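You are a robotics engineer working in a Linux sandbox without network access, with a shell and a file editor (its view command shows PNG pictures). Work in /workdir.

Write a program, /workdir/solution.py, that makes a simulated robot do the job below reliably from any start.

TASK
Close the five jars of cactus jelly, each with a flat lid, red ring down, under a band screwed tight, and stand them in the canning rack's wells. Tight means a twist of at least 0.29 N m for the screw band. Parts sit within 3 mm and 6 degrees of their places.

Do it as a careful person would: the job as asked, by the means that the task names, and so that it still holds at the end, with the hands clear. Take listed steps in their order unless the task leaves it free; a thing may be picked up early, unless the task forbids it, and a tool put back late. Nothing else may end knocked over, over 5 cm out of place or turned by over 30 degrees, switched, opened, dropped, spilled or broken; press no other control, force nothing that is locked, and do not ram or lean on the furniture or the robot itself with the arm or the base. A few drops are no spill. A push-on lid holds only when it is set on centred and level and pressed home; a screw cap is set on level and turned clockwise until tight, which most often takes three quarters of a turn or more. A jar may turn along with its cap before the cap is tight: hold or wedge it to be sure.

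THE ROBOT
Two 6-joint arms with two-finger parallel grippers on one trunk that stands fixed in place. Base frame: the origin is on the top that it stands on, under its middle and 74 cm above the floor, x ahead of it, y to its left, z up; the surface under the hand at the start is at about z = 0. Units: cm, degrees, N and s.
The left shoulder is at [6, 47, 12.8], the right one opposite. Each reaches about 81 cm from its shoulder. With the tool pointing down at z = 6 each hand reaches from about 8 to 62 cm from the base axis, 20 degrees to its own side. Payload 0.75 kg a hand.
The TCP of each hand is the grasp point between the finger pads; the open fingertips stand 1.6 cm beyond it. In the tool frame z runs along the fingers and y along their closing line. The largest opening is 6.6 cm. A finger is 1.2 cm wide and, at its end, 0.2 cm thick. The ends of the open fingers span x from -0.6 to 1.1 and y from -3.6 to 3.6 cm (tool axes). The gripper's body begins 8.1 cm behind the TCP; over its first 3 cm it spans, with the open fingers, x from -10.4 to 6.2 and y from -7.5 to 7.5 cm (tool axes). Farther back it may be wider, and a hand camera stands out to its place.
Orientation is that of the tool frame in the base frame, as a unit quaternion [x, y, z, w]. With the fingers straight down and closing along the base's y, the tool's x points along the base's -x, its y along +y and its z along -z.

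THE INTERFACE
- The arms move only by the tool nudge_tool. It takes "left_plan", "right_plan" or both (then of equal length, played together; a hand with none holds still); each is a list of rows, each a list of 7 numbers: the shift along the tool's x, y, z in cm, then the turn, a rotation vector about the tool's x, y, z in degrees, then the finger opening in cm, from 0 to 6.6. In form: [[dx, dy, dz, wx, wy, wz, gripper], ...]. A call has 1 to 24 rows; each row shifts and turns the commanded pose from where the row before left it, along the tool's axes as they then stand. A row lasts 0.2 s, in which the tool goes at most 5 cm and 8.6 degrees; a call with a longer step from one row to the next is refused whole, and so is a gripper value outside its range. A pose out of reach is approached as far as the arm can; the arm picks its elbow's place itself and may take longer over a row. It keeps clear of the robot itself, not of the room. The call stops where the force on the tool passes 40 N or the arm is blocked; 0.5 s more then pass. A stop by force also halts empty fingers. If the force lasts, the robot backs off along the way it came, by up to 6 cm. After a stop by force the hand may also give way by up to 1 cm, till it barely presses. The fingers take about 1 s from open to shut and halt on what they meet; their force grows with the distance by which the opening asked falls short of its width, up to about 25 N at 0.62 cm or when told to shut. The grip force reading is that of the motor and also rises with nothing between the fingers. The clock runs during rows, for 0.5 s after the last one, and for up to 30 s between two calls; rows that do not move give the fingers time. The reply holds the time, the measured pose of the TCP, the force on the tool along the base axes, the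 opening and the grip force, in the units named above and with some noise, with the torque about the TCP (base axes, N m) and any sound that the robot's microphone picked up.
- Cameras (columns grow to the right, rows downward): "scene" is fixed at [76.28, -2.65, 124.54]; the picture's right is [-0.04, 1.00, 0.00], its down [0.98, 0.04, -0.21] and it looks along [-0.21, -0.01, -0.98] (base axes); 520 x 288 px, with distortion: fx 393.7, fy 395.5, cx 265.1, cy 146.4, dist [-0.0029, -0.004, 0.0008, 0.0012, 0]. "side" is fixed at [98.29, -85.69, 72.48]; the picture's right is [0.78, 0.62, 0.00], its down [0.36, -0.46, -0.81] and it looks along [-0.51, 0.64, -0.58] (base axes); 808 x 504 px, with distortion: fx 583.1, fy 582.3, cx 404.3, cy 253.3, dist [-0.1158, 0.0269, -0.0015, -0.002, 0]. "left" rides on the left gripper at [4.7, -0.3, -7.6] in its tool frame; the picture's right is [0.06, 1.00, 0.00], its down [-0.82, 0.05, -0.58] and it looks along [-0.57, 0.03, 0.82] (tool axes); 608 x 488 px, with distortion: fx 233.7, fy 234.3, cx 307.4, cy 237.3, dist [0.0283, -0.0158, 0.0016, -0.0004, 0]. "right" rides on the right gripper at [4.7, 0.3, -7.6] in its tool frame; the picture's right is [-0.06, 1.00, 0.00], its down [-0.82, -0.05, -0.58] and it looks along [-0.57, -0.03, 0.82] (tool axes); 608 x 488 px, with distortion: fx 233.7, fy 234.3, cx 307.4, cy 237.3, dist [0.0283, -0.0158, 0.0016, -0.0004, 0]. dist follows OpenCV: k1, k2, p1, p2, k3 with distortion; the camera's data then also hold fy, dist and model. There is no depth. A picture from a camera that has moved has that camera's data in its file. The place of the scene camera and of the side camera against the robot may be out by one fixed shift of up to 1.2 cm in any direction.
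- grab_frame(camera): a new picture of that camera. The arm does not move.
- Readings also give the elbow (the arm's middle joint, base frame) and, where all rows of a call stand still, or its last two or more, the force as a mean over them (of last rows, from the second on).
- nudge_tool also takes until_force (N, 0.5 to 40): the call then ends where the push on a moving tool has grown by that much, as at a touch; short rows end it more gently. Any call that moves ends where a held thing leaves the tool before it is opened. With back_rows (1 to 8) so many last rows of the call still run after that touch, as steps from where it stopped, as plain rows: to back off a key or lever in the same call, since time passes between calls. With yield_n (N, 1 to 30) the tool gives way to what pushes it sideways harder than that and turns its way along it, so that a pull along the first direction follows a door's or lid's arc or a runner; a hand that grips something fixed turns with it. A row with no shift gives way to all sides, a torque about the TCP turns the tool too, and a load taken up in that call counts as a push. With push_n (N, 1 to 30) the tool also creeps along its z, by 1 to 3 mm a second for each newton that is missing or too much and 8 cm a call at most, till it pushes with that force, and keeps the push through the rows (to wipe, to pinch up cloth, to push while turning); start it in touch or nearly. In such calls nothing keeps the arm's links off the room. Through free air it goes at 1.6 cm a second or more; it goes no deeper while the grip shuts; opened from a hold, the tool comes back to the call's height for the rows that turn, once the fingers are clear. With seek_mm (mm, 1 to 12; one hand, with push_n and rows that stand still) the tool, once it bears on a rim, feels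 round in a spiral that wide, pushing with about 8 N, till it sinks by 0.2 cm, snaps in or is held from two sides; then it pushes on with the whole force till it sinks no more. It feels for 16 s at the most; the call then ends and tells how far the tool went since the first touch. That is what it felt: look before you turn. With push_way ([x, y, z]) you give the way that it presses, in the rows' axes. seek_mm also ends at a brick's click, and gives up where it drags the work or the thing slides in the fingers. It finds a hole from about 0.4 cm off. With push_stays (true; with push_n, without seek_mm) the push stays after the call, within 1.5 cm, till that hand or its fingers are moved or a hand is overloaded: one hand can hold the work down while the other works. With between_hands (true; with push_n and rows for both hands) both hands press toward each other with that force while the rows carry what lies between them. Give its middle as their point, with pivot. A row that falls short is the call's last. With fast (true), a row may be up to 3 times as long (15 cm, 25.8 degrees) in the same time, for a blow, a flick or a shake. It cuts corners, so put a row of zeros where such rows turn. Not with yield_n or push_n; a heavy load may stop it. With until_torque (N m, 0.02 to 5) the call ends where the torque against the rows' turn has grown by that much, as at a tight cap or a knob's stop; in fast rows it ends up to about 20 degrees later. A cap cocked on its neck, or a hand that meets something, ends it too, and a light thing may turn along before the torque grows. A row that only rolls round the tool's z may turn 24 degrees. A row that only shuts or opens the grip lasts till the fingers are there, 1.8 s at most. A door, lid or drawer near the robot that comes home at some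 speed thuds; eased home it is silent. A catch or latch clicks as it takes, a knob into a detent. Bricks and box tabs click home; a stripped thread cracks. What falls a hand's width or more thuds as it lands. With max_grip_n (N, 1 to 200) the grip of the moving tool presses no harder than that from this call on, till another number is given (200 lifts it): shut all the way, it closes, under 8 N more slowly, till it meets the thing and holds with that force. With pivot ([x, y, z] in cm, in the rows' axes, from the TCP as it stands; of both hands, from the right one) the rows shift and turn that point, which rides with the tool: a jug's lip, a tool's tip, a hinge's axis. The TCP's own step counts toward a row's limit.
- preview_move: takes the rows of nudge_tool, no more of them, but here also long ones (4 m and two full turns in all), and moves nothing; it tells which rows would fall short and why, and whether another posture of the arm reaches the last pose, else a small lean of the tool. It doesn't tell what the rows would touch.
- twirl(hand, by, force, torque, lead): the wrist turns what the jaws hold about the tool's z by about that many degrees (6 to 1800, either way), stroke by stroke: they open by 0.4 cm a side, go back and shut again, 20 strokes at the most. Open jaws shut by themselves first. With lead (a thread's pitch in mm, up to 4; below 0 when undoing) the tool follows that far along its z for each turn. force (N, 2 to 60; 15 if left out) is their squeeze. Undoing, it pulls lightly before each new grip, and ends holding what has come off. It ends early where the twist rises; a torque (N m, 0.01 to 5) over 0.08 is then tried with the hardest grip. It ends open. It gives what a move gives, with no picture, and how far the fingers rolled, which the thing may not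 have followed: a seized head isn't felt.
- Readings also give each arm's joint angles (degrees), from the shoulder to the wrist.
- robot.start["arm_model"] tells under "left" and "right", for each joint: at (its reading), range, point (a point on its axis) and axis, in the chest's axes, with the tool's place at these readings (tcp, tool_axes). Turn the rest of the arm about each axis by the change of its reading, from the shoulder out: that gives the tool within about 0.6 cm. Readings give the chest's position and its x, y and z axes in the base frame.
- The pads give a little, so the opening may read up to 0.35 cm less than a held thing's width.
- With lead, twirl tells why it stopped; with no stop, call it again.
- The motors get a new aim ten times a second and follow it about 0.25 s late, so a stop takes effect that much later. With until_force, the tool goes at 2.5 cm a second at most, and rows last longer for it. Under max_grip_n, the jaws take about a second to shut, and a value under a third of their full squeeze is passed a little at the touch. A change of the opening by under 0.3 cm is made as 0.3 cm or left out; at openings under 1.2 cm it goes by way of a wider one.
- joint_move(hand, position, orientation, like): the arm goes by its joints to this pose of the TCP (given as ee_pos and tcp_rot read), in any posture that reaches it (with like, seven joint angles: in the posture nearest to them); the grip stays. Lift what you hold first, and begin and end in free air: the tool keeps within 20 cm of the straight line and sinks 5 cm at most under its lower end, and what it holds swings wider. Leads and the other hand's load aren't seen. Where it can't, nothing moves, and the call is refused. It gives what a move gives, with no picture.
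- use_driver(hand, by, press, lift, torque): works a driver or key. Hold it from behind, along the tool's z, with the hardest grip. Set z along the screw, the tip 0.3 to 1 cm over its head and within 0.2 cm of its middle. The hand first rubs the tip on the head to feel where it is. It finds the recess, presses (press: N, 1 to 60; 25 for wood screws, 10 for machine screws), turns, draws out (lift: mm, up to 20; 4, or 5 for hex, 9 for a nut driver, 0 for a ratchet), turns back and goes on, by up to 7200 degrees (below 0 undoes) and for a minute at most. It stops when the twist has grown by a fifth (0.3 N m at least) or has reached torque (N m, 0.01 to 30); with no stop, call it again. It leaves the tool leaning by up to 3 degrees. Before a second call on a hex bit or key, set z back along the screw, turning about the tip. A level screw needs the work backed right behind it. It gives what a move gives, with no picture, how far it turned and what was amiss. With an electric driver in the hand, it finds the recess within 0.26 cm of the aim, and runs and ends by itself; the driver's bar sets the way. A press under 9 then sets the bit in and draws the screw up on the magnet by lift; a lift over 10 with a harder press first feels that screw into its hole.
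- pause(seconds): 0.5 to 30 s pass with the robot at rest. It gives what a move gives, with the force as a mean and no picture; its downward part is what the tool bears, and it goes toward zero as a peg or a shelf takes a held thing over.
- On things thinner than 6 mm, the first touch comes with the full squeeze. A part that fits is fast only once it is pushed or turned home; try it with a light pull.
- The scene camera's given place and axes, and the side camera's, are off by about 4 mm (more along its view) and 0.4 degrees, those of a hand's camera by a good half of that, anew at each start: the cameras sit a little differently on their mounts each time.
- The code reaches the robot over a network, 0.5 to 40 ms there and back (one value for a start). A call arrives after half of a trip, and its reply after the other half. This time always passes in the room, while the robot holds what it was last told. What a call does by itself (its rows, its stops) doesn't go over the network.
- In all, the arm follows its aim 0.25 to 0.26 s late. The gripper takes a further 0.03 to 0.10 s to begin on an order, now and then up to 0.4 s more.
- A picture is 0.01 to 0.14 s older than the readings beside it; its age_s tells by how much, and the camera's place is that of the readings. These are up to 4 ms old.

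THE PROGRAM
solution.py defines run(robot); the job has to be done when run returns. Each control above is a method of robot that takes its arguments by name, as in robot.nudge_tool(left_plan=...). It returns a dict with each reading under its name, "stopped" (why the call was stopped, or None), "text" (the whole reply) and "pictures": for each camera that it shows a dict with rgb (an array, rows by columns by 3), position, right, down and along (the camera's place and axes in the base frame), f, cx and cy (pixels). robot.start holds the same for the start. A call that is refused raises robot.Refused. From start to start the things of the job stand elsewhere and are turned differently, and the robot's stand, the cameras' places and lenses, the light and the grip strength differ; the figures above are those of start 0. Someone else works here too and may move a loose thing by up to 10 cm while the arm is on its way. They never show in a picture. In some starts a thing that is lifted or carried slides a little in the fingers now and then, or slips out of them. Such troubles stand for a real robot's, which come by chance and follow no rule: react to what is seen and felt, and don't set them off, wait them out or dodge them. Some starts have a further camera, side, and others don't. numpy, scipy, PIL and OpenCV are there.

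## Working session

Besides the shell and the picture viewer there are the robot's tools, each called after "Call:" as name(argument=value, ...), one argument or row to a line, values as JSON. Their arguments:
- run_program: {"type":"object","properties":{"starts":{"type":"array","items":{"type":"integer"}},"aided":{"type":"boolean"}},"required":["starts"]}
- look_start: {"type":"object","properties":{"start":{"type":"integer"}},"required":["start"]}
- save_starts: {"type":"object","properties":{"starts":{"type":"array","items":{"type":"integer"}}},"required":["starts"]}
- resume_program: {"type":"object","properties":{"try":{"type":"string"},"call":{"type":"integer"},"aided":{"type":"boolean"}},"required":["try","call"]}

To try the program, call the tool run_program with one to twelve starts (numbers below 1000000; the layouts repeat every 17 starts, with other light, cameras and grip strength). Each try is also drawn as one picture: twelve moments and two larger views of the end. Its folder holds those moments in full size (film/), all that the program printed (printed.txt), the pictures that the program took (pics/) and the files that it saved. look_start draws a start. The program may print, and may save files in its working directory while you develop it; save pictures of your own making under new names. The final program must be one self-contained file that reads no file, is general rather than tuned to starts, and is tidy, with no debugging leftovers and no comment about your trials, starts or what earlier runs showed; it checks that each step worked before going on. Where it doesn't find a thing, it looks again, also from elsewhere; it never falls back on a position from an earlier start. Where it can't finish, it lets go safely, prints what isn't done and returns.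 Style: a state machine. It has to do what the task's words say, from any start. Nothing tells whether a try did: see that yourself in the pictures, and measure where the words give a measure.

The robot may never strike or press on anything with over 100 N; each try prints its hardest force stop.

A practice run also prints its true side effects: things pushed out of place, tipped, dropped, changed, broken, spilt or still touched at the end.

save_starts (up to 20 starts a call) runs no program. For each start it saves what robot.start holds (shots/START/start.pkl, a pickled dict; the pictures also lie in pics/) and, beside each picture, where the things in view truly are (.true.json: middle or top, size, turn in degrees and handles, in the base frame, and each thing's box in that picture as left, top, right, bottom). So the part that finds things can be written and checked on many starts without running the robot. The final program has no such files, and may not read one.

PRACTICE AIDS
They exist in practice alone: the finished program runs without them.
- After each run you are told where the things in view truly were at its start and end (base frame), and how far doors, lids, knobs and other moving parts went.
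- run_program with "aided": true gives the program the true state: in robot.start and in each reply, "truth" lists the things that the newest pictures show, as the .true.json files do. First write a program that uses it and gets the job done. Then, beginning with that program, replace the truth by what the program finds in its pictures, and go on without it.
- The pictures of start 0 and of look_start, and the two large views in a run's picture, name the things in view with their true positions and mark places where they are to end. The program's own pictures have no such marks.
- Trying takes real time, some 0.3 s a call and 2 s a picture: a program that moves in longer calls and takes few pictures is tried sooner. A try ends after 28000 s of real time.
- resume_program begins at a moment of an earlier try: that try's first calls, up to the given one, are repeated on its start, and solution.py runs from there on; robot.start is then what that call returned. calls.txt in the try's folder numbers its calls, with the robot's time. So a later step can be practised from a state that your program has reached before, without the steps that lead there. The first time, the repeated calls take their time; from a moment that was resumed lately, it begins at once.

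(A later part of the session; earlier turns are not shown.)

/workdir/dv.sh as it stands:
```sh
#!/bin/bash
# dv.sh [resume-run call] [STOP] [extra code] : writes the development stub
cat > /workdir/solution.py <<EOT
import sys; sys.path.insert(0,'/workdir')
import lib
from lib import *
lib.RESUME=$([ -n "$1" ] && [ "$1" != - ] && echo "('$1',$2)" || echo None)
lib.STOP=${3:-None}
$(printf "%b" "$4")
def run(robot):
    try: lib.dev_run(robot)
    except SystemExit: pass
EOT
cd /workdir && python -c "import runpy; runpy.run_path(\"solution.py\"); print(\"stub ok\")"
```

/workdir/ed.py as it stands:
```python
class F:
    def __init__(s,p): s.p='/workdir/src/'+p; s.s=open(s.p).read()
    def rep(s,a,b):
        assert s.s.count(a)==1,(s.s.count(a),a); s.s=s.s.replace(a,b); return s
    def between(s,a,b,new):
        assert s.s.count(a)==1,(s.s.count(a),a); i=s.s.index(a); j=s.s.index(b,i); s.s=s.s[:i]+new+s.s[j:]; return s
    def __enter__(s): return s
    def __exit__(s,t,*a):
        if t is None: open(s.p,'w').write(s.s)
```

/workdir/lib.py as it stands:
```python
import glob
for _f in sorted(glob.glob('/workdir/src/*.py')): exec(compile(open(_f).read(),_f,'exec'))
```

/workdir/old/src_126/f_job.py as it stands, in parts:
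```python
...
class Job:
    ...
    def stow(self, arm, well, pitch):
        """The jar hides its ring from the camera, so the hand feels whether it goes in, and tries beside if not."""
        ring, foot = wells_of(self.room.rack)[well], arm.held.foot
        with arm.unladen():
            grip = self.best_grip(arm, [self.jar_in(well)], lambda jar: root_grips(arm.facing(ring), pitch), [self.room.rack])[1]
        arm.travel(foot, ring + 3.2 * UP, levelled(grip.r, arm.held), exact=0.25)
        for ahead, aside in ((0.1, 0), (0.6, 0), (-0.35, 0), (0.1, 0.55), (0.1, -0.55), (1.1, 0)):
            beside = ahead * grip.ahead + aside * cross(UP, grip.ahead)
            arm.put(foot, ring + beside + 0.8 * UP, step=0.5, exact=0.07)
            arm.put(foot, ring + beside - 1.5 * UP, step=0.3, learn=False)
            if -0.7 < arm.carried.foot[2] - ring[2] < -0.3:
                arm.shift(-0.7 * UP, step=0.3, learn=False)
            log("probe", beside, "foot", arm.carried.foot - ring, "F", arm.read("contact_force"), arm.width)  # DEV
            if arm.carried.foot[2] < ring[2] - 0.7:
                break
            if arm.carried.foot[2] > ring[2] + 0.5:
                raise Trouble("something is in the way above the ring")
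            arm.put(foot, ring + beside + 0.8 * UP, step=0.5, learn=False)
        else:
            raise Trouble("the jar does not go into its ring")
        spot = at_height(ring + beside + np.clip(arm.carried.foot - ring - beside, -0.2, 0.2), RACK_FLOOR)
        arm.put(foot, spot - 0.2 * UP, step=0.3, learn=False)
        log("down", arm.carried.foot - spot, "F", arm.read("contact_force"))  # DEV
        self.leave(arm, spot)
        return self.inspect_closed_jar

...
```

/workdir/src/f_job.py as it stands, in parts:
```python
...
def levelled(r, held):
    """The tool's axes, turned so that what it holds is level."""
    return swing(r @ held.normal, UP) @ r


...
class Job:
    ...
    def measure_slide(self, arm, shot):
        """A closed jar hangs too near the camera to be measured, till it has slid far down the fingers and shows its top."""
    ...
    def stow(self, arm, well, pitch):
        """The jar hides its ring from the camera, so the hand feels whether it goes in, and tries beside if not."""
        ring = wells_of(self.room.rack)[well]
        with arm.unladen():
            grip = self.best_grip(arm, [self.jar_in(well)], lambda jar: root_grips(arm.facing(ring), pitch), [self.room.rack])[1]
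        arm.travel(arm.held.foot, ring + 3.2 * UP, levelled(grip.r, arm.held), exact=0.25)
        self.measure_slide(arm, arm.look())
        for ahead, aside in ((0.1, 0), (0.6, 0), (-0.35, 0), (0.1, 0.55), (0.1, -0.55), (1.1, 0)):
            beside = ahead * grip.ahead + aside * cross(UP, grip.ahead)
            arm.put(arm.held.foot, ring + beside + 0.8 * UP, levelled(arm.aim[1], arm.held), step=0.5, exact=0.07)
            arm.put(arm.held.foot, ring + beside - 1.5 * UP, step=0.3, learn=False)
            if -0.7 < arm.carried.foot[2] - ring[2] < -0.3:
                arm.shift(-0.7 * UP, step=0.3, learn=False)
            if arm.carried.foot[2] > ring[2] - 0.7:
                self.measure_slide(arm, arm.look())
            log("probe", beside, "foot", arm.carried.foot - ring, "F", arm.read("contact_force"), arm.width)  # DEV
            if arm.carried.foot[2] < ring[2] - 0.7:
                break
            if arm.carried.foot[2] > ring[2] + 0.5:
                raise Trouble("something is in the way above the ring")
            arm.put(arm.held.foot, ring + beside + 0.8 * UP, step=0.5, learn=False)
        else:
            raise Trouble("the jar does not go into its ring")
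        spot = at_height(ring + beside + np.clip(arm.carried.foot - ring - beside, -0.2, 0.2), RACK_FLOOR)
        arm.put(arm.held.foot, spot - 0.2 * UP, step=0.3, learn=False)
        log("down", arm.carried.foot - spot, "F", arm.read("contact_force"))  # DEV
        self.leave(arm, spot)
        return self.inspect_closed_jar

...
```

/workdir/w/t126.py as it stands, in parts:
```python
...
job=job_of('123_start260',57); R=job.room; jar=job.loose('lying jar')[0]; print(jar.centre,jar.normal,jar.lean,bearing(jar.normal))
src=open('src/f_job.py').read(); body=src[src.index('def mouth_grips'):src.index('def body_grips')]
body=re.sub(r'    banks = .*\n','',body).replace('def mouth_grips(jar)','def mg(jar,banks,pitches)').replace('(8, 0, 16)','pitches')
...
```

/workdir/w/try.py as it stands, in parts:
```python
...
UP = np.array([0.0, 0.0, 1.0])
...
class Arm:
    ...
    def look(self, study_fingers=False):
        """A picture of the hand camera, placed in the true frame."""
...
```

```bash
cd /workdir && ./dv.sh 128_start272 542 "lambda job,name: name in ('next_step','recover','regroup','take_closed_jar','right_closed_jar')" "def edit(job):\n    job.link.call('pause', seconds=0.5)\n    for a in job.arms: a.restart()\n    n = attitude(0,44)[2]\n    job.left.held = Part('closed jar', ROOT+1.7*n, n)\n    return partial(job.stow, job.left, 1, 44.0)\nlib.EDIT=edit" && cat solution.py
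```

```text
stub ok
import sys; sys.path.insert(0,'/workdir')
import lib
from lib import *
lib.RESUME=('128_start272',542)
lib.STOP=lambda job,name: name in ('next_step','recover','regroup','take_closed_jar','right_closed_jar')
def edit(job):
    job.link.call('pause', seconds=0.5)
    for a in job.arms: a.restart()
    n = attitude(0,44)[2]
    job.left.held = Part('closed jar', ROOT+1.7*n, n)
    return partial(job.stow, job.left, 1, 44.0)
lib.EDIT=edit
def run(robot):
    try: lib.dev_run(robot)
    except SystemExit: pass
```

Call:
resume_program(
  try="126_start272",
  call=551,
  aided=true,
)

```text
start 272: the program ran to its end; ended at 862 s after 6 calls; force stops 0; side effects: none; picture: runs/129_start272/film.png
truly, at the start (base frame, cm): canning rack middle [45.5, -4.0, 1.9], turned 92.0 degrees; jelly jar middle [60.8, -47.2, 5.8], turned -63.0 degrees; flat lid middle [59.2, 17.0, 2.4], turned 89.0 degrees; jelly jar middle [55.9, -27.6, 5.8], turned 163.0 degrees; flat lid middle [59.3, 27.4, 2.4], turned 89.0 degrees; jelly jar middle [45.8, -31.3, 5.8], turned 0.0 degrees; flat lid middle [59.4, 37.8, 2.4], turned 89.0 degrees; jelly jar middle [32.1, -56.2, 3.4], turned 2.0 degrees; flat lid middle [59.5, 48.2, 2.4], turned 89.0 degrees; jelly jar middle [35.0, -34.8, 5.8], turned -8.0 degrees; flat lid middle [48.2, 22.3, 2.4], turned 89.0 degrees; screw band middle [37.2, 17.2, 1.8], turned 89.0 degrees; screw band middle [35.6, 28.2, 1.8], turned -80.0 degrees; screw band middle [37.4, 38.0, 1.8], turned 89.0 degrees; screw band middle [32.9, 51.1, 1.5], turned 91.0 degrees; screw band middle [48.5, 44.2, 1.8], turned 45.0 degrees
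truly, at the end (base frame, cm): canning rack middle [45.5, -4.0, 1.9], turned 92.0 degrees; jelly jar middle [60.8, -47.2, 5.8], turned -63.0 degrees; flat lid middle [47.5, 5.1, 8.3], turned 50.0 degrees; jelly jar middle [55.9, -27.6, 5.8], turned 163.0 degrees; flat lid middle [59.3, 27.4, 2.4], turned 89.0 degrees; jelly jar middle [50.9, 2.1, 6.6], turned 50.0 degrees; flat lid middle [59.4, 37.8, 2.4], turned 89.0 degrees; jelly jar middle [32.1, -56.2, 3.4], turned 2.0 degrees; flat lid middle [59.5, 48.2, 2.4], turned 89.0 degrees; jelly jar middle [52.5, -8.6, 5.6], turned -2.0 degrees; flat lid middle [52.4, -8.6, 10.4], turned 8.0 degrees; screw band middle [47.8, 4.9, 8.1], turned -8.0 degrees; screw band middle [52.5, -8.6, 10.0], turned 108.0 degrees; screw band middle [37.4, 38.0, 1.8], turned 89.0 degrees; screw band middle [32.9, 51.1, 1.5], turned 91.0 degrees; screw band middle [48.5, 44.2, 1.8], turned 45.0 degrees
548 Trouble: stopped in row 4 (left hand): the held thing left the tool
```

```bash
cd /workdir && cp w/clean_126.py solution.py; cat runs/129_start272/log.txt | cut -c1-400; tail -8 runs/129_start272/calls.txt; ls runs/129_start272/pics | tail -3
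```

```text
543 == stow t 856 real 5
543   ! little room left 1.16
543 route 0.0 False 4 0.72
547 slide ['2.8 1 q 0.27 0.74', '3.1 6 q 0.73 0.71', '3.1 6 q 0.72 0.71', '2.9 10 q 0.39 0.68'] 6.1
548   ! stop 548 ['left_ee_pos: [55.61, -0.4, 15.58]', 'left_contact_force: [4.2, -4.5, 1.5]', 'left_gripper_width: 4.98', 'left_elbow: [23.9, 27.8, 28.39]', "left joints allow a turn about the tool's z of: [200.0, -140.0]", 'stopped in row 4 (left hand): the held thing left the tool; the commanded pose is now the measured one'] 4
548 Trouble: stopped in row 4 (left hand): the held thing left the tool
548 == regroup t 862 real 13
550 853.1 s nudge_tool
551 855.5 s nudge_tool
552 856.5 s pause
553 858.3 s nudge_tool
554 859.0 s nudge_tool
555 859.8 s nudge_tool
556 859.8 s grab_frame
557 862.0 s nudge_tool
609_left.json
609_left.png
```

View /workdir/runs/129_start272/film.png

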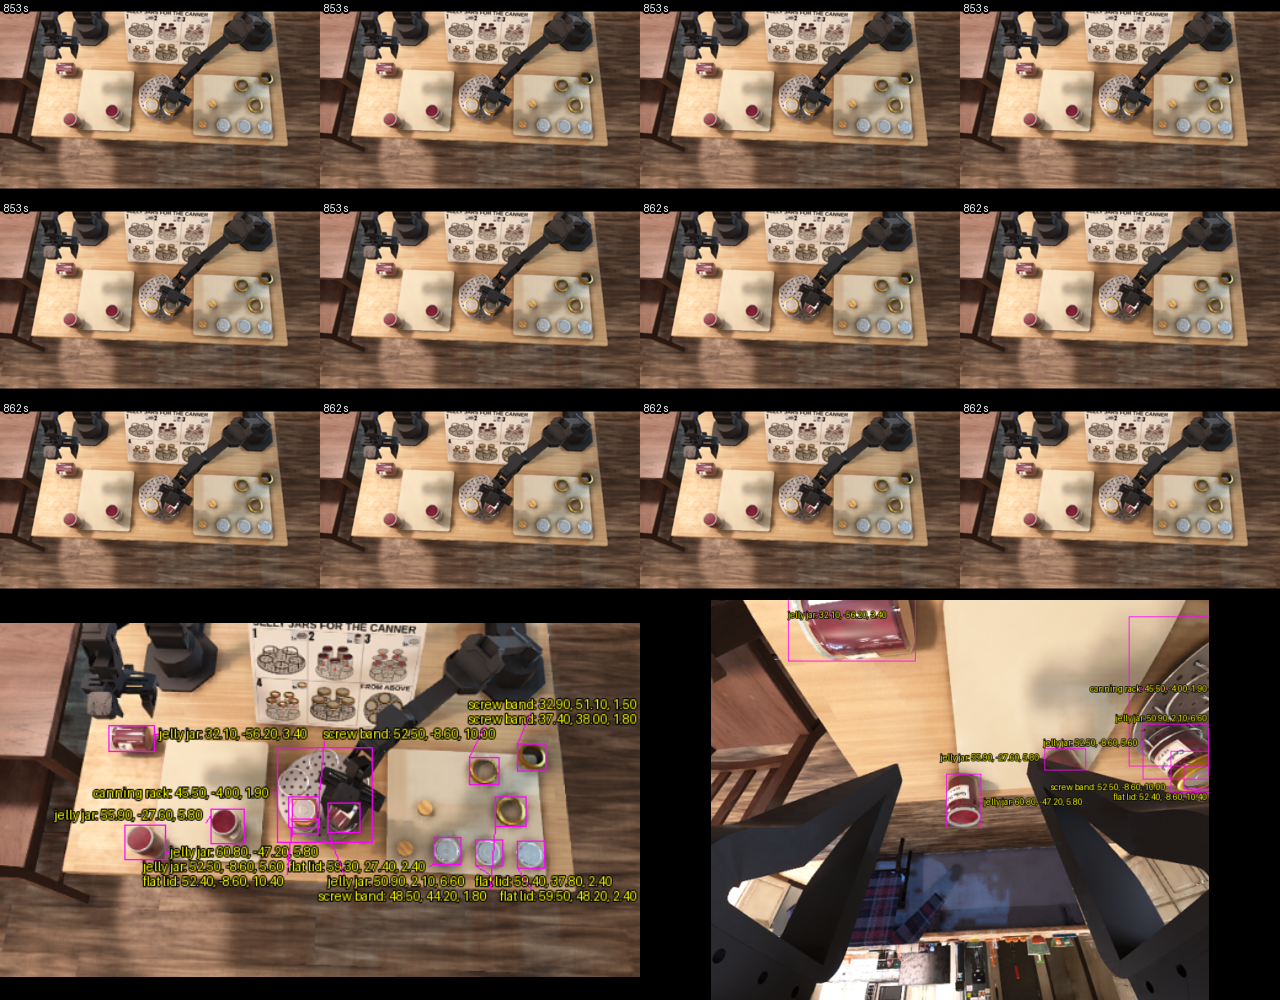

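```bash
cd /workdir && python - <<'E'
from ed import F
with F('f_job.py') as f:
    f.rep('''        self.measure_slide(arm, arm.look())
        for ahead, aside in''','''        for ahead, aside in''')
    f.rep('''ring + beside + 0.8 * UP, levelled(arm.aim[1], arm.held), step=0.5, exact=0.07)''','''ring + beside + 0.8 * UP, step=0.5, exact=0.07)''')
E
diff src/f_job.py old/src_126/f_job.py; sed -n 640,900p src/f_job.py
```

```text
348,360d347
<     def measure_slide(self, arm, shot):
<         """A closed jar hangs too near the camera to be measured, till it has slid far down the fingers and shows its top."""
<         shot, jar = shot.shrunk(4), arm.carried
<         tops = [Part("band", jar.centre - down * jar.normal, jar.normal) for down in (2.1, 2.8, 3.5, 4.2)]
<         for reach in (0.8, 0.5):
<             tops = [locate(shot, "band", top.centre, top.normal, reach, reach, 8.0) for top in tops]
<         log("slide", ["%.1f %.0f q %.2f %.2f" % ((jar.centre - top.centre) @ jar.normal, top.lean, top.quality, top.shown) for top in tops], arm.width)  # DEV
<         tops = [top for top in tops if (jar.centre - top.centre) @ jar.normal > 2.2 and min(top.quality, top.shown) > 0.6 and top.lean < 15]
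<         if tops:
<             top = max(tops, key=lambda top: top.quality)
<             arm.hold(Part(jar.kind, top.centre, top.normal), arm.load)
<         return bool(tops)
< 
588c575
<         if (self.measure_slide if kind == "closed jar" else self.measure_hold)(arm, arm.look()):
---
>         if kind != "closed jar" and self.measure_hold(arm, arm.look()):
1081c1068
<         log("twists" + " wedged" * int(jar.wedged), np.array(jar.twists), self.feel.free_twist, self.feel.offset)  # DEV
---
>         log("twists" + " wedged" * jar.wedged, np.array(jar.twists), self.feel.free_twist, self.feel.offset)  # DEV
1161c1148
<         ring = wells_of(self.room.rack)[well]
---
>         ring, foot = wells_of(self.room.rack)[well], arm.held.foot
1164c1151
<         arm.travel(arm.held.foot, ring + 3.2 * UP, levelled(grip.r, arm.held), exact=0.25)
---
>         arm.travel(foot, ring + 3.2 * UP, levelled(grip.r, arm.held), exact=0.25)
1167,1168c1154,1155
<             arm.put(arm.held.foot, ring + beside + 0.8 * UP, step=0.5, exact=0.07)
<             arm.put(arm.held.foot, ring + beside - 1.5 * UP, step=0.3, learn=False)
---
>             arm.put(foot, ring + beside + 0.8 * UP, step=0.5, exact=0.07)
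>             arm.put(foot, ring + beside - 1.5 * UP, step=0.3, learn=False)
1171,1172d1157
<             if arm.carried.foot[2] > ring[2] - 0.7:
<                 self.measure_slide(arm, arm.look())
1178c1163
<             arm.put(arm.held.foot, ring + beside + 0.8 * UP, step=0.5, learn=False)
---
>             arm.put(foot, ring + beside + 0.8 * UP, step=0.5, learn=False)
1182c1167
<         arm.put(arm.held.foot, spot - 0.2 * UP, step=0.3, learn=False)
---
>         arm.put(foot, spot - 0.2 * UP, step=0.3, learn=False)
        shot = self.open_scene()
        self.room.hide_card(shot)
        for jar in (*self.stowed.values(), *self.loose("jar"), *self.loose("lying jar")):
            shot.hide(jar.outline(), 1)
        for patch in sorted(jelly_patches(shot, 80), key=partial(apart, last))[:3]:
            yield self.arms_by_distance(patch)[0], patch
        places = sorted([last, *box((22, 62), (-54, 54), (4, 4), 20)], key=partial(apart, last))
        for arm in self.arms_by_distance(last):
            yield from ((arm, place) for place in places if 25 < apart(place, arm.shoulder) < 64)

    def find_work(self):
        """The jar in work has fallen or has been moved."""
        jar, kind = self.work, "lying closed jar" if self.work.strokes else "lying jar"
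        self.room.forget(*self.loose("lying closed jar"))
        for arm, place in self.places_to_look():
            if not (shot := self.make_way_for(arm).try_view(place, 25, 8, yaw=self.change)):
                continue
            top = self.top_in(shot, np.inf)
            log("look", arm.hand, place, top and (top.kind, top.centre, top.lean, top.quality, top.shown))  # DEV
            if top and (top.kind != "jar" or top.lean < 7):
                jar.top = top.kind
                self.place_work(top.centre)
                return self.next_step
            taken = [*self.stowed.values(), *self.loose("lying jar")]
            for fallen in [Part(kind, top.centre, top.normal)] if top else self.lying_in(shot, kind, taken):
                tell(self, "found", fallen)  # DEV
                self.room.forget(jar)
                self.work = jar if jar.strokes else None
                self.room.learn(fallen)
                return partial(self.stand_up, fallen) if self.work else self.next_step
        raise Trouble("the jar in work is not found")

    def examine_lying(self, shot, jar, reach):
        found = locate_lying(shot, jar, self.room.floor(jar.middle), reach)
        tell(self, "lying", found)  # DEV
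        turned = Part(jar.kind, found.foot, -found.normal)
        if not seen_well(found, 0.33) or reach > 1 and jar.normal[2] < 0.3 and mouth_shows(shot, found) < mouth_shows(shot, turned):
            self.lose(jar)
            raise Trouble("the fallen jar is not where it was")
        self.room.forget(jar)
        return self.room.learn(found)

    def stand_up(self, jar):
        """A hand takes a fallen jar by its neck if that is bare and has room round it, or else by its body."""
        arms = self.arms_by_distance(jar.middle)
        if arms[0].held:
            return self.put_aside
        self.make_way_for(arms[0]).open()
        jar = self.examine_lying(arms[0].view(jar.middle - 3 * heading(arms[0].facing(jar.middle)), 22, 3, yaw=self.change), jar, 2.0)
        for arm, (grips, state) in itertools.product(arms, self.ways_to_take(jar)):
            with arm.unladen(OPEN):
                has_room = any(self.room_for(arm, jar, grip) > 0 for grip in grips(jar))
            if has_room:
                return self.put_aside if arm.held else partial(state, arm, jar)
        return partial(self.push_clear, jar)

    def ways_to_take(self, jar):
        """The kinds of grip that suit a fallen jar, each with the state that uses it."""
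        by_neck, by_body = (mouth_grips, self.raise_by_neck), (partial(body_grips, self.room.floor), self.take_by_body)
        return [by_neck] * (jar.kind == "lying jar") + [by_body] * (jar.lean > 80)

    def gain_by(self, push):
        """What a push is worth: the room round the jar afterwards and in the grips on it, unless that is a poor place for it."""
        jar, in_grips = push.outcome(self.room.floor), [-3.0]
        for arm, (grips, _) in itertools.product(self.arms, self.ways_to_take(jar)):
            with arm.unladen(OPEN):
                in_grips += [self.room_for(arm, jar, grip, [push.jar]) for grip in list(grips(jar))[::2]]
        sunk = max(0.3, *(self.room.floor(point) - point[2] for point in jar.outline()))
        around = self.room.distance(jar.outline(), [push.jar])
        repeats = sum(max(apart(jar.centre, before.centre), apart(jar.foot, before.foot)) < 1.7 for before in self.pushed_from)
        stretch = max(min(apart(jar.middle, arm.shoulder) for arm in self.arms) - 60, 0)
        return min(around, 0.3) + 0.05 * min(around, 5.0) + 0.6 * min(max(in_grips), 1.5) - 2 * sunk - repeats - 0.08 * stretch

    def push_clear(self, jar):
        """A fallen jar that leaves the fingers no room is pushed to where there is more, but never toward the brink."""
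        options = [(False, 0.0, None, None, None)]
        for push in pushes_on(self.room.floor, jar):
            if self.room.overhang(push.outcome(self.room.floor)) > self.room.overhang(jar):
                continue
            gain = self.gain_by(push)
            for arm in self.arms:
                with arm.unladen(0.0):
                    for grip in push.grips(arm.facing(jar.middle)):
                        beside = arm.room_at(arm.posture(PAD, jar.centre + grip.stops[1], grip.r))
                        gap = min(self.room_for(arm, jar, grip), beside + 0.4, 1.0)
                        options.append((gap > 0, gain + 0.3 * gap, arm, grip, push))
            log("push", push.way, push.along, push.step, "gain %.2f" % gain, max((option[:2] for option in options if option[4] is push)))  # DEV
        has_room, _, arm, grip, push = max(options, key=lambda option: option[:2])
        if not has_room or len(self.pushed_from) >= MOST_PUSHES:
            self.lose(jar)
            raise Trouble("no hand has room at the fallen jar")
        if arm.held:
            return self.put_aside
        self.make_way_for(arm).fingers(0.0)
        above, *sweep = jar.centre + grip.stops
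        arm.travel(PAD, above, grip.r, exact=0.2)
        self.pushed_from.append(jar)
        self.lose(jar)
        for at, step in zip(sweep, (0.6, 0.2, 0.15, 0.6)):
            arm.put(PAD, at, step=step, learn=step > 0.2)
            log("pushed", arm.hand, arm.pose[0] + arm.pose[1] @ PAD - at, arm.read("contact_force"))  # DEV
        self.lose(push.outcome(self.room.floor))
        return self.check_mat

    def check_mat(self):
        """The mat and the board lie loose, and a jar that is pushed against one of them may shift it."""
        before = self.room.mat
        self.room.refit(self.open_scene())
        if self.room.mat is not before:
            self.station = self.best_station()
        return self.find_work

    def raise_by_neck(self, arm, jar):
        """The jar is held lightly and swivels as its neck is raised. Then it is gripped hard and lifted."""
        self.make_way_for(arm).open()
        grip = self.best_grip(arm, [jar], mouth_grips)[1]
        arm.travel(WAIST, jar.centre - 3.5 * jar.normal * jar.lean / 90 - 7.5 * grip.r[:, 2], grip.r, exact=0.15)
        jar = self.examine_lying(arm.look(), jar, 1.0)
        grip = self.best_grip(arm, [jar], mouth_grips)[1]
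        above, *stops, lifted = jar.centre + grip.stops + self.change / 60 * grip.r[:, 1]
        log("grip", to_vector(grip.r @ attitude(bearing(jar.normal)).T), self.room_for(arm, jar, grip))  # DEV
        arm.put(WAIST, above, grip.r, step=1.0)
        for at, exact in zip(stops, (0.06, 0.08, None, None)):
            arm.put(WAIST, at, step=0.35, exact=exact)
            log("at", arm.pose[0] + arm.pose[1] @ WAIST - at, arm.read("contact_force"), arm.q)  # DEV
        self.lose(jar)
        if arm.fingers(5.0, force=SWIVEL_SQUEEZE) < 5.8:
            raise Trouble("the fingers have missed the jar's neck")
        self.room.forget(self.work)
        for at in stops[4:]:
            arm.put(WAIST, at, step=0.4, learn=False)
            log("w", arm.width, arm.read("finger_force"), arm.pose[0] + arm.pose[1] @ WAIST - at)  # DEV
        arm.fingers(4.5)
        axis = attitude(0.0, RAISED_SLANT)[2]
        arm.hold(Part("jar", WAIST + size(grip.offset) * axis, axis).moved(*arm.pose), JAR_WEIGHT)
        arm.put(WAIST, lifted, step=0.5, learn=False)
        self.check_hold(arm)
        return partial(self.bring_jar, arm, True)

    def take_by_body(self, arm, jar):
        """The fingertips feel for the floor, since they must pass as low as they can and yet not rub on it."""
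        self.make_way_for(arm).open()
        grip = self.best_grip(arm, [jar], partial(body_grips, self.room.floor), enough=0.5)[1]
        log("grip", to_vector(attitude(bearing(jar.normal)).T @ grip.r), (grip.stops[0] - grip.offset) @ jar.normal, self.room_for(arm, jar, grip))  # DEV
        arm.travel(BLADE, jar.centre + grip.stops[0], grip.r, exact=0.12)
        before, jar = jar, self.examine_lying(arm.look(), jar, 1.0)
        spin = swing(before.normal, jar.normal)
        behind, *slide = jar.centre + np.array(grip.stops[1:]) @ spin.T
        self.lose(jar)
        arm.put(BLADE, behind + 1.5 * UP, spin @ grip.r, step=0.7, exact=0.08)
        arm.put(BLADE, behind - 0.6 * UP, step=0.25, learn=False)
        lift = max((arm.pose[0] + arm.pose[1] @ BLADE - behind)[2] + 0.33, 0.1) * UP
        log("lift", lift, arm.read("contact_force"))  # DEV
        for at, exact in zip(slide, (0.06, 0.1, None, 0.15)):
            arm.put(BLADE, at + lift, step=0.3, exact=exact)
            log("at", (arm.pose[0] + arm.pose[1] @ BLADE - at - lift) @ turn(UP, bearing(jar.normal)), arm.read("contact_force"))  # DEV
            tell(self, "    ", jar, True)  # DEV
        if arm.fingers(5.0) < 5.9:
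            raise Trouble("the fingers have missed the lying jar")
        tell(self, "gripped", jar, True); log("w", arm.width)  # DEV
        self.room.forget(self.work)
        arm.hold(Part("closed jar" if self.work.strokes else "jar", jar.centre + lift, jar.normal), JAR_WEIGHT)
        arm.held.centre -= EY * arm.held.centre[1]
        arm.shift(3 * UP, step=0.6)
        tell(self, "lifted", arm.carried, True)  # DEV
        self.check_hold(arm)
        return partial(self.bring_jar, arm)

    def upend(self, arm, spot):
        """Sets a jar that is held across the fingers on the edge of its foot, and lets it swivel upright round that edge.

        The wider the fingers then stand, the nearer it is to their tips, and the farther they must go on before they rise."""
        def grips(_):
            for pitch, off in itertools.product((62, 56, 50), YAWS):
                grip = Grip(held.centre - depth * held.normal, -depth * UP, attitude(arm.facing(spot) + off, pitch))
                edge, slant = 3.0 * grip.ahead - height * UP, angle_between(grip.r @ held.normal, UP)
                arc = [edge + turn(grip.r[:, 1], slant * k / 3) @ (grip.offset - edge) for k in (3, 2, 1, 0)]
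                grip.stops = [arc[0] + 2.5 * UP, *arc, arc[-1] + 1.8 * (grip.ahead + UP), arc[-1] + 2.7 * grip.ahead + 8.4 * UP]
                yield grip

        held, height = arm.held, BULK[arm.held.kind][1]
        jar, depth = Part(held.kind, spot + height * UP), (held.centre - BLADE) @ held.normal
        with arm.unladen():
            grip = self.best_grip(arm, [jar], grips)[1]
        above, *arc = jar.centre + grip.stops[:-2]
        arm.travel(grip.point, above, grip.r, exact=0.2)
        tell(self, "slanted", arm.carried, True); log("w", arm.width, "lean", arm.carried.lean)  # DEV
        arm.put(grip.point, arc[0] - 0.3 * UP, step=0.35, learn=False)
        arm.load = 0.0
        arm.fingers(5.0, force=SWIVEL_SQUEEZE)
        for at in arc[1:]:
            arm.put(grip.point, at - 0.2 * UP, step=0.3, learn=False)
            log("swivel", arm.pose[0] + arm.pose[1] @ grip.point - at, arm.read("contact_force"), arm.width, arm.read("finger_force"))  # DEV
            tell(self, "swivel", jar, True)  # DEV
        (p, r), deeper = arm.pose, 1.8 + np.clip(5 * (arm.width - 6.32), 0.0, 1.3)
        arm.let_go()
        tell(self, "let go", jar, True)  # DEV
        arm.put(grip.point, p + r @ grip.point + deeper * grip.ahead + 1.8 * UP, step=0.4, learn=False)
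        tell(self, "off it", jar, True)  # DEV
        arm.shift(0.9 * grip.ahead + 6.6 * UP, step=0.6)
        tell(self, "upright", jar, True)  # DEV
        self.check_release(arm, held, JAR_WEIGHT, spot)

    def take_jar(self):
        arm = self.make_way_for(self.right)
        rooms = {pitch: min(self.room_to_deliver(arm, self.station, pitch), BERTH) for pitch in (45, 40, 50, 55, 60)}
        pitches = sorted(rooms, key=lambda pitch: -rooms[pitch])[:3]

        def grips(jar):
            return [grip for pitch in pitches for grip in neck_grips(arm.facing(jar.centre) + self.change, pitch)]

        arm.open()
        jar = self.best_grip(arm, self.waiting_jars(), grips)[0]
        shot = arm.view(jar.centre, 18, 22, yaw=self.change)
        self.notice(shot, ("jar",))
        jar, grip = self.best_grip(arm, [self.examine(shot, self.room.at(jar))], grips)
        arm.travel(WAIST, jar.centre - 2 * grip.ahead + 4 * UP, grip.r, exact=0.15)
        jar = self.examine(arm.look(), jar, 1.2)
        arm.put(WAIST, jar.centre + 1.7 * UP, step=0.7, exact=0.06)
        arm.put(WAIST, jar.centre + 0.3 * UP, step=0.35, exact=0.1)
        arm.put(WAIST, jar.centre + grip.offset, step=0.3)
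        log("at", arm.pose[0] + arm.pose[1] @ WAIST - jar.centre - grip.offset, arm.read("contact_force"))  # DEV
        if arm.fingers(5.0) < 5.8:
            raise Trouble("the fingers have missed the jar's neck")
        self.room.forget(jar)
        self.work = Work(jar.centre)
        arm.hold(Part("jar", jar.centre), JAR_WEIGHT)
        arm.shift(3 * UP, step=1.0)
        self.check_hold(arm)
        return partial(self.bring_jar, arm)

    def bring_jar(self, arm, back=False):
        """Stands a jar on the station, or back on the board where the right hand can't take it there."""
        across, self.pushed_from = arm.held.normal[2] > -0.2, []
        back = arm is self.right and (back or across or self.work.strokes)
        spot = self.free_spot(arm) if back else self.station
        if across:
            self.upend(arm, spot)
        else:
            self.set_down(arm, spot)
        if not back and not self.work.strokes:
            self.setbacks = 0
        return self.next_step

    # ------------------------------------------------------------ closing it

    def inspect_station(self):
        """Sees how far the jar in work has got, and whether the last part sits right."""
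        arm, jar = self.make_way_for(self.left), self.work
        if not arm.held:
            arm.open()
        top, shot = self.top_of_work(arm)
        off = apart(top.centre, jar.centre)
        if off > 3 or top.kind == "jar" and top.lean > 7:
            self.place_work(top.centre, lost=top.lean > 7)
            return self.next_step
        rise = top.centre[2] - jar.centre[2]
        if KINDS.index(top.kind) > KINDS.index(jar.top):
            self.setbacks = 0
        jar.top, held = top.kind, arm.held and arm.held.kind
        if top.kind == "jar":
```

```bash
cd /workdir && ./dv.sh 129_start272 548 "lambda job,name: name in ('take_jar','finish') or len(job.stowed)>1" && cat solution.py
```

```text
stub ok
import sys; sys.path.insert(0,'/workdir')
import lib
from lib import *
lib.RESUME=('129_start272',548)
lib.STOP=lambda job,name: name in ('take_jar','finish') or len(job.stowed)>1

def run(robot):
    try: lib.dev_run(robot)
    except SystemExit: pass
```

Call:
resume_program(
  try="129_start272",
  call=557,
  aided=true,
)

```text
start 272: the program ran to its end; ended at 1290 s after 202 calls; force stops 0; side effects: none; picture: runs/130_start272/film.png
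truly, at the start (base frame, cm): canning rack middle [45.5, -4.0, 1.9], turned 92.0 degrees; jelly jar middle [60.8, -47.2, 5.8], turned -63.0 degrees; flat lid middle [59.2, 17.0, 2.4], turned 89.0 degrees; jelly jar middle [55.9, -27.6, 5.8], turned 163.0 degrees; flat lid middle [59.3, 27.4, 2.4], turned 89.0 degrees; jelly jar middle [45.8, -31.3, 5.8], turned 0.0 degrees; flat lid middle [59.4, 37.8, 2.4], turned 89.0 degrees; jelly jar middle [32.1, -56.2, 3.4], turned 2.0 degrees; flat lid middle [59.5, 48.2, 2.4], turned 89.0 degrees; jelly jar middle [35.0, -34.8, 5.8], turned -8.0 degrees; flat lid middle [48.2, 22.3, 2.4], turned 89.0 degrees; screw band middle [37.2, 17.2, 1.8], turned 89.0 degrees; screw band middle [35.6, 28.2, 1.8], turned -80.0 degrees; screw band middle [37.4, 38.0, 1.8], turned 89.0 degrees; screw band middle [32.9, 51.1, 1.5], turned 91.0 degrees; screw band middle [48.5, 44.2, 1.8], turned 45.0 degrees
truly, at the end (base frame, cm): canning rack middle [48.2, -7.1, 1.9], turned 76.0 degrees; jelly jar middle [60.8, -47.2, 5.8], turned -63.0 degrees; flat lid middle [51.5, 0.2, 8.2], turned 49.0 degrees; jelly jar middle [55.9, -27.6, 5.8], turned 163.0 degrees; flat lid middle [59.3, 27.4, 2.4], turned 89.0 degrees; jelly jar middle [54.8, -3.0, 6.6], turned 48.0 degrees; flat lid middle [59.4, 37.8, 2.4], turned 89.0 degrees; jelly jar middle [32.1, -56.2, 3.4], turned 2.0 degrees; flat lid middle [59.5, 48.2, 2.4], turned 89.0 degrees; jelly jar middle [53.6, -13.4, 5.6], turned -18.0 degrees; flat lid middle [53.5, -13.5, 10.4], turned -8.0 degrees; screw band middle [51.8, -0.1, 8.0], turned -3.0 degrees; screw band middle [53.6, -13.4, 10.0], turned 91.0 degrees; screw band middle [37.4, 38.0, 1.8], turned 89.0 degrees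; screw band middle [32.9, 51.1, 1.5], turned 91.0 degrees; screw band middle [48.5, 44.2, 1.8], turned 45.0 degrees
566 Trouble: the jar in work is not seen
683 Trouble: the jar in work is not seen
694 Trouble: the jar in work is not seen
701 Trouble: the jar in work is not seen
712 Trouble: the jar in work is not seen
723 Trouble: the jar in work is not seen
734 Trouble: the jar in work is not seen
749 Trouble: the jar in work is not seen
```

```bash
cd /workdir && cp w/clean_126.py solution.py; cat runs/130_start272/log.txt | cut -c1-220 | grep -v "route" | head -230
```

```text
548 == regroup t 862 real 14
549 == next_step t 863 real 15
549 == find_work t 863 real 15
551 look left [52.48  0.82  4.  ] None
555 look right [ 54.27 -29.3    3.4 ] None
558 look left [42.  0.  4.] None
560 look left [62. 18.  4.] None
562 look left [42. 18.  4.] ('band', array([46.25,  6.67, 10.59]), 25.250053499346524, np.float64(0.5797101449275363), np.float64(0.69))
562 == next_step t 893 real 47
562 == inspect_closed_jar t 893 real 47
566 Trouble: the jar in work is not seen
566 == regroup t 898 real 52
566 == next_step t 898 real 52
566 == find_work t 898 real 52
568 look left [46.25  6.67  4.  ] None
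572 look right [ 54.27 -29.3    3.4 ] None
575 look left [46.25  6.67  4.  ] None
577 look left [42.  0.  4.] None
579 look left [42. 18.  4.] None
581 look left [62. 18.  4.] None
583 look left [22.  0.  4.] None
585 look left [22. 18.  4.] None
587 look left [42. 36.  4.] None
589 look left [62. 36.  4.] None
591 look left [42. 54.  4.] None
593 look left [62. 54.  4.] None
596 look right [42.  0.  4.] None
596 found lying closed jar [47.13  5.39  8.44] lean 70.3 q 0.64 0.91 | true [50.9, 2.1, 6.6] d [-0.08  0.04  0.07] tilt 70
596 == stand_up t 959 real 113
599 lying lying closed jar [46.79  5.66  8.93] lean 70.2 q 0.46 1.00 | true [50.9, 2.1, 6.6] d [-0.47  0.26  0.56] tilt 70
599 == push_clear t 971 real 121
599 push [-0.67 -0.74  0.  ] 0.0 0.0 gain -4.55 (True, -4.2532974260514775)
599 push [-0.67 -0.74  0.  ] 3.7 0.0 gain -4.55 (True, -4.245158994320365)
599 push [-0.67 -0.74  0.  ] -3.7 0.0 gain -4.55 (np.True_, np.float64(-4.426231934507392))
599 push [ 0.67  0.74 -0.  ] 0.0 0.0 gain -4.53 (True, -4.232639690810543)
599 push [ 0.67  0.74 -0.  ] 3.7 0.0 gain -4.52 (True, -4.218927338305869)
599 push [ 0.67  0.74 -0.  ] -3.7 0.0 gain -4.53 (True, -4.23482400567357)
599 push [-0.74  0.67  0.  ] 0.0 0.0 gain -4.32 (False, -4.693215204669256)
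599 push [ 0.74 -0.67 -0.  ] 0.0 0.0 gain -4.51 (True, -4.32985597273444)
603 pushed left [ 0.07 -0.19 -0.17] [ 1.  -1.6  2.7]
604 pushed left [-0.26 -0.41  0.04] [  7.4 -11.   -1. ]
606 pushed left [-1.55 -1.47  0.24] [ 0.6 -7.7  2.1]
607 pushed left [-0.02 -0.07  0.07] [ 1.3  0.2 -3.5]
607 == check_mat t 996 real 155
609 refit mat [0. 0. 0.] 0.0 0.9476081 0.92304254
609 refit board [-0.15  0.    0.  ] 0.375 0.92234683 0.8626108
609 == find_work t 1000 real 158
611 look left [51.12  3.42  4.  ] None
615 look right [ 54.27 -29.3    3.4 ] None
618 look left [51.12  3.42  4.  ] None
620 look left [42.  0.  4.] None
622 look left [42. 18.  4.] None
624 look left [62. 18.  4.] None
626 look left [22.  0.  4.] None
628 look left [22. 18.  4.] None
630 look left [42. 36.  4.] None
632 look left [62. 36.  4.] None
634 look left [42. 54.  4.] None
636 look left [62. 54.  4.] None
639 look right [42.  0.  4.] None
639 found lying closed jar [48.36  6.18  8.45] lean 70.5 q 0.66 0.90 | true [51.4, 2.3, 6.6] d [-0.06 -0.04  0.1 ] tilt 70
639 == stand_up t 1058 real 219
643 lying lying closed jar [48.35  6.11  8.48] lean 69.2 q 0.58 1.00 | true [51.4, 2.3, 6.6] d [-0.09 -0.07  0.02] tilt 70
643 == push_clear t 1072 real 230
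643 push [-0.8  -0.61  0.  ] 0.0 0.0 gain -4.57 (np.True_, np.float64(-4.308803150701584))
643 push [-0.8  -0.61  0.  ] 3.7 0.0 gain -5.58 (True, -5.283588340903061)
643 push [-0.8  -0.61  0.  ] -3.7 0.0 gain -4.58 (np.True_, np.float64(-4.466593153925305))
643 push [ 0.8   0.61 -0.  ] 0.0 0.0 gain -4.63 (True, -4.3284171104045965)
643 push [ 0.8   0.61 -0.  ] 3.7 0.0 gain -4.61 (True, -4.311555730588603)
643 push [ 0.8   0.61 -0.  ] -3.7 0.0 gain -4.61 (True, -4.311555730588603)
643 push [-0.61  0.8   0.  ] 0.0 0.0 gain -3.52 (False, -3.8667249077608976)
643 push [ 0.61 -0.8  -0.  ] 0.0 0.0 gain -4.30 (True, -4.125586377636007)
647 pushed left [-0.01 -0.05 -0.15] [ 0.5 -1.2  2.1]
648 pushed left [-0.11  0.42 -0.37] [-9.8 11.9 -0.9]
650 pushed left [ 0.34  0.58 -0.18] [-12.5  14.5  -1.9]
651 pushed left [ 0.06 -0.08  0.14] [ 10.5 -10.3   0.1]
651 == check_mat t 1101 real 275
653 refit mat [0. 0. 0.] 0.0 0.9472797 0.92304254
653 refit board [-0.15 -0.4   0.  ] -1.375 0.8747256 0.8626108
653 == find_work t 1105 real 279
655 look right [54.52 -1.99  4.  ] None
655 found lying closed jar [52.79  1.6   8.08] lean 74.3 q 0.55 0.75 | true [55.2, -2.8, 6.7] d [-0.04 -0.03 -0.04] tilt 73
655 == stand_up t 1109 real 286
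657 lying lying closed jar [52.73  1.43  8.36] lean 72.0 q 0.53 1.00 | true [55.2, -2.8, 6.7] d [-0.07 -0.11  0.04] tilt 73
657 == push_clear t 1115 real 292
657 push [-0.88 -0.48  0.  ] 0.0 0.0 gain -5.48 (False, -inf)
657 push [-0.88 -0.48  0.  ] 3.7 0.0 gain -5.10 (True, -4.804819404121605)
657 push [-0.88 -0.48  0.  ] -3.7 0.0 gain -6.66 (False, -7.200389549405067)
657 push [ 0.88  0.48 -0.  ] 0.0 0.0 gain -5.00 (False, -5.035390503667695)
657 push [ 0.88  0.48 -0.  ] 3.7 0.0 gain -5.22 (True, -4.920566403240393)
657 push [ 0.88  0.48 -0.  ] -3.7 0.0 gain -4.90 (False, -5.887926857015788)
657 push [-0.48  0.88  0.  ] 0.0 0.0 gain -5.68 (False, -6.343235633722463)
657 push [ 0.48 -0.88 -0.  ] 0.0 0.0 gain -5.64 (True, np.float64(-5.48770301363757))
663 pushed left [-0.2   0.06 -0.18] [ 0.4 -0.9  3.2]
664 pushed left [0.56 0.67 0.24] [12.5 -7.7  0.2]
666 pushed left [1.74 1.85 0.53] [10.1 -2.4  1.6]
667 pushed left [ 0.1  -0.08  0.19] [-11.2   9.7  -1.6]
667 == check_mat t 1147 real 334
669 refit mat [0. 0. 0.] 0.0 0.94778717 0.92304254
669 refit board [0. 0. 0.] 0.0 0.8715359 0.8747256
669 == find_work t 1151 real 337
671 look right [53.94 -3.34  4.  ] None
675 look right [ 54.27 -29.3    3.4 ] None
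677 look right [42.  0.  4.] None
679 look right [ 62. -18.   4.] ('band', array([ 53.46, -13.81,  11.1 ]), 1.9527972093170136, np.float64(0.635), np.float64(1.0))
679 == next_step t 1173 real 360
679 == inspect_closed_jar t 1173 real 360
683 Trouble: the jar in work is not seen
683 == regroup t 1178 real 365
684 == next_step t 1179 real 366
684 == find_work t 1179 real 366
686 look right [ 53.46 -13.81   4.  ] None
690 look right [ 54.27 -29.3    3.4 ] ('band', array([ 53.38, -13.75,  11.  ]), 0.9555285360176601, np.float64(0.7376237623762376), np.float64(1.0))
690 == next_step t 1192 real 382
690 == inspect_closed_jar t 1192 real 382
694 Trouble: the jar in work is not seen
694 == regroup t 1197 real 387
695 == next_step t 1198 real 388
695 == find_work t 1198 real 388
697 look right [ 53.38 -13.75   4.  ] ('band', array([ 53.39, -13.67,  11.01]), 1.336280173534036, np.float64(0.7035175879396985), np.float64(1.0))
697 == next_step t 1201 real 390
697 == inspect_closed_jar t 1201 real 390
701 Trouble: the jar in work is not seen
701 == regroup t 1205 real 395
702 == next_step t 1206 real 395
702 == find_work t 1206 real 395
704 look right [ 53.39 -13.67   4.  ] None
708 look right [ 54.27 -29.3    3.4 ] ('band', array([ 53.37, -13.75,  11.02]), 1.0570625011210977, np.float64(0.7486631016042781), np.float64(0.9257425742574258))
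708 == next_step t 1219 real 410
708 == inspect_closed_jar t 1219 real 410
712 Trouble: the jar in work is not seen
712 == regroup t 1224 real 415
713 == next_step t 1225 real 416
713 == find_work t 1225 real 416
715 look right [ 53.37 -13.75   4.  ] None
719 look right [ 54.27 -29.3    3.4 ] ('band', array([ 53.27, -14.45,  11.62]), 2.5965787453907643, np.float64(0.75), np.float64(0.6732673267326733))
719 == next_step t 1238 real 431
719 == inspect_closed_jar t 1238 real 431
723 Trouble: the jar in work is not seen
723 == regroup t 1243 real 436
724 == next_step t 1244 real 436
724 == find_work t 1244 real 436
726 look right [ 53.27 -14.45   4.  ] None
730 look right [ 54.27 -29.3    3.4 ] ('band', array([ 53.32, -14.24,  11.44]), 1.8122898657681552, np.float64(0.7164179104477612), np.float64(0.6600985221674877))
730 == next_step t 1256 real 450
730 == inspect_closed_jar t 1256 real 450
734 Trouble: the jar in work is not seen
734 == regroup t 1261 real 455
735 == next_step t 1262 real 456
735 == find_work t 1262 real 456
737 look right [ 53.32 -14.24   4.  ] None
741 look right [ 54.27 -29.3    3.4 ] None
743 look right [ 53.32 -14.24   4.  ] None
745 look right [ 62. -18.   4.] ('band', array([ 53.49, -13.8 ,  11.05]), 2.0185809325944954, np.float64(0.6368159203980099), np.float64(1.0))
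745 == next_step t 1285 real 483
745 == inspect_closed_jar t 1285 real 483
749 Trouble: the jar in work is not seen
749 == regroup t 1290 real 488
750 == finish t 1290 real 488
```

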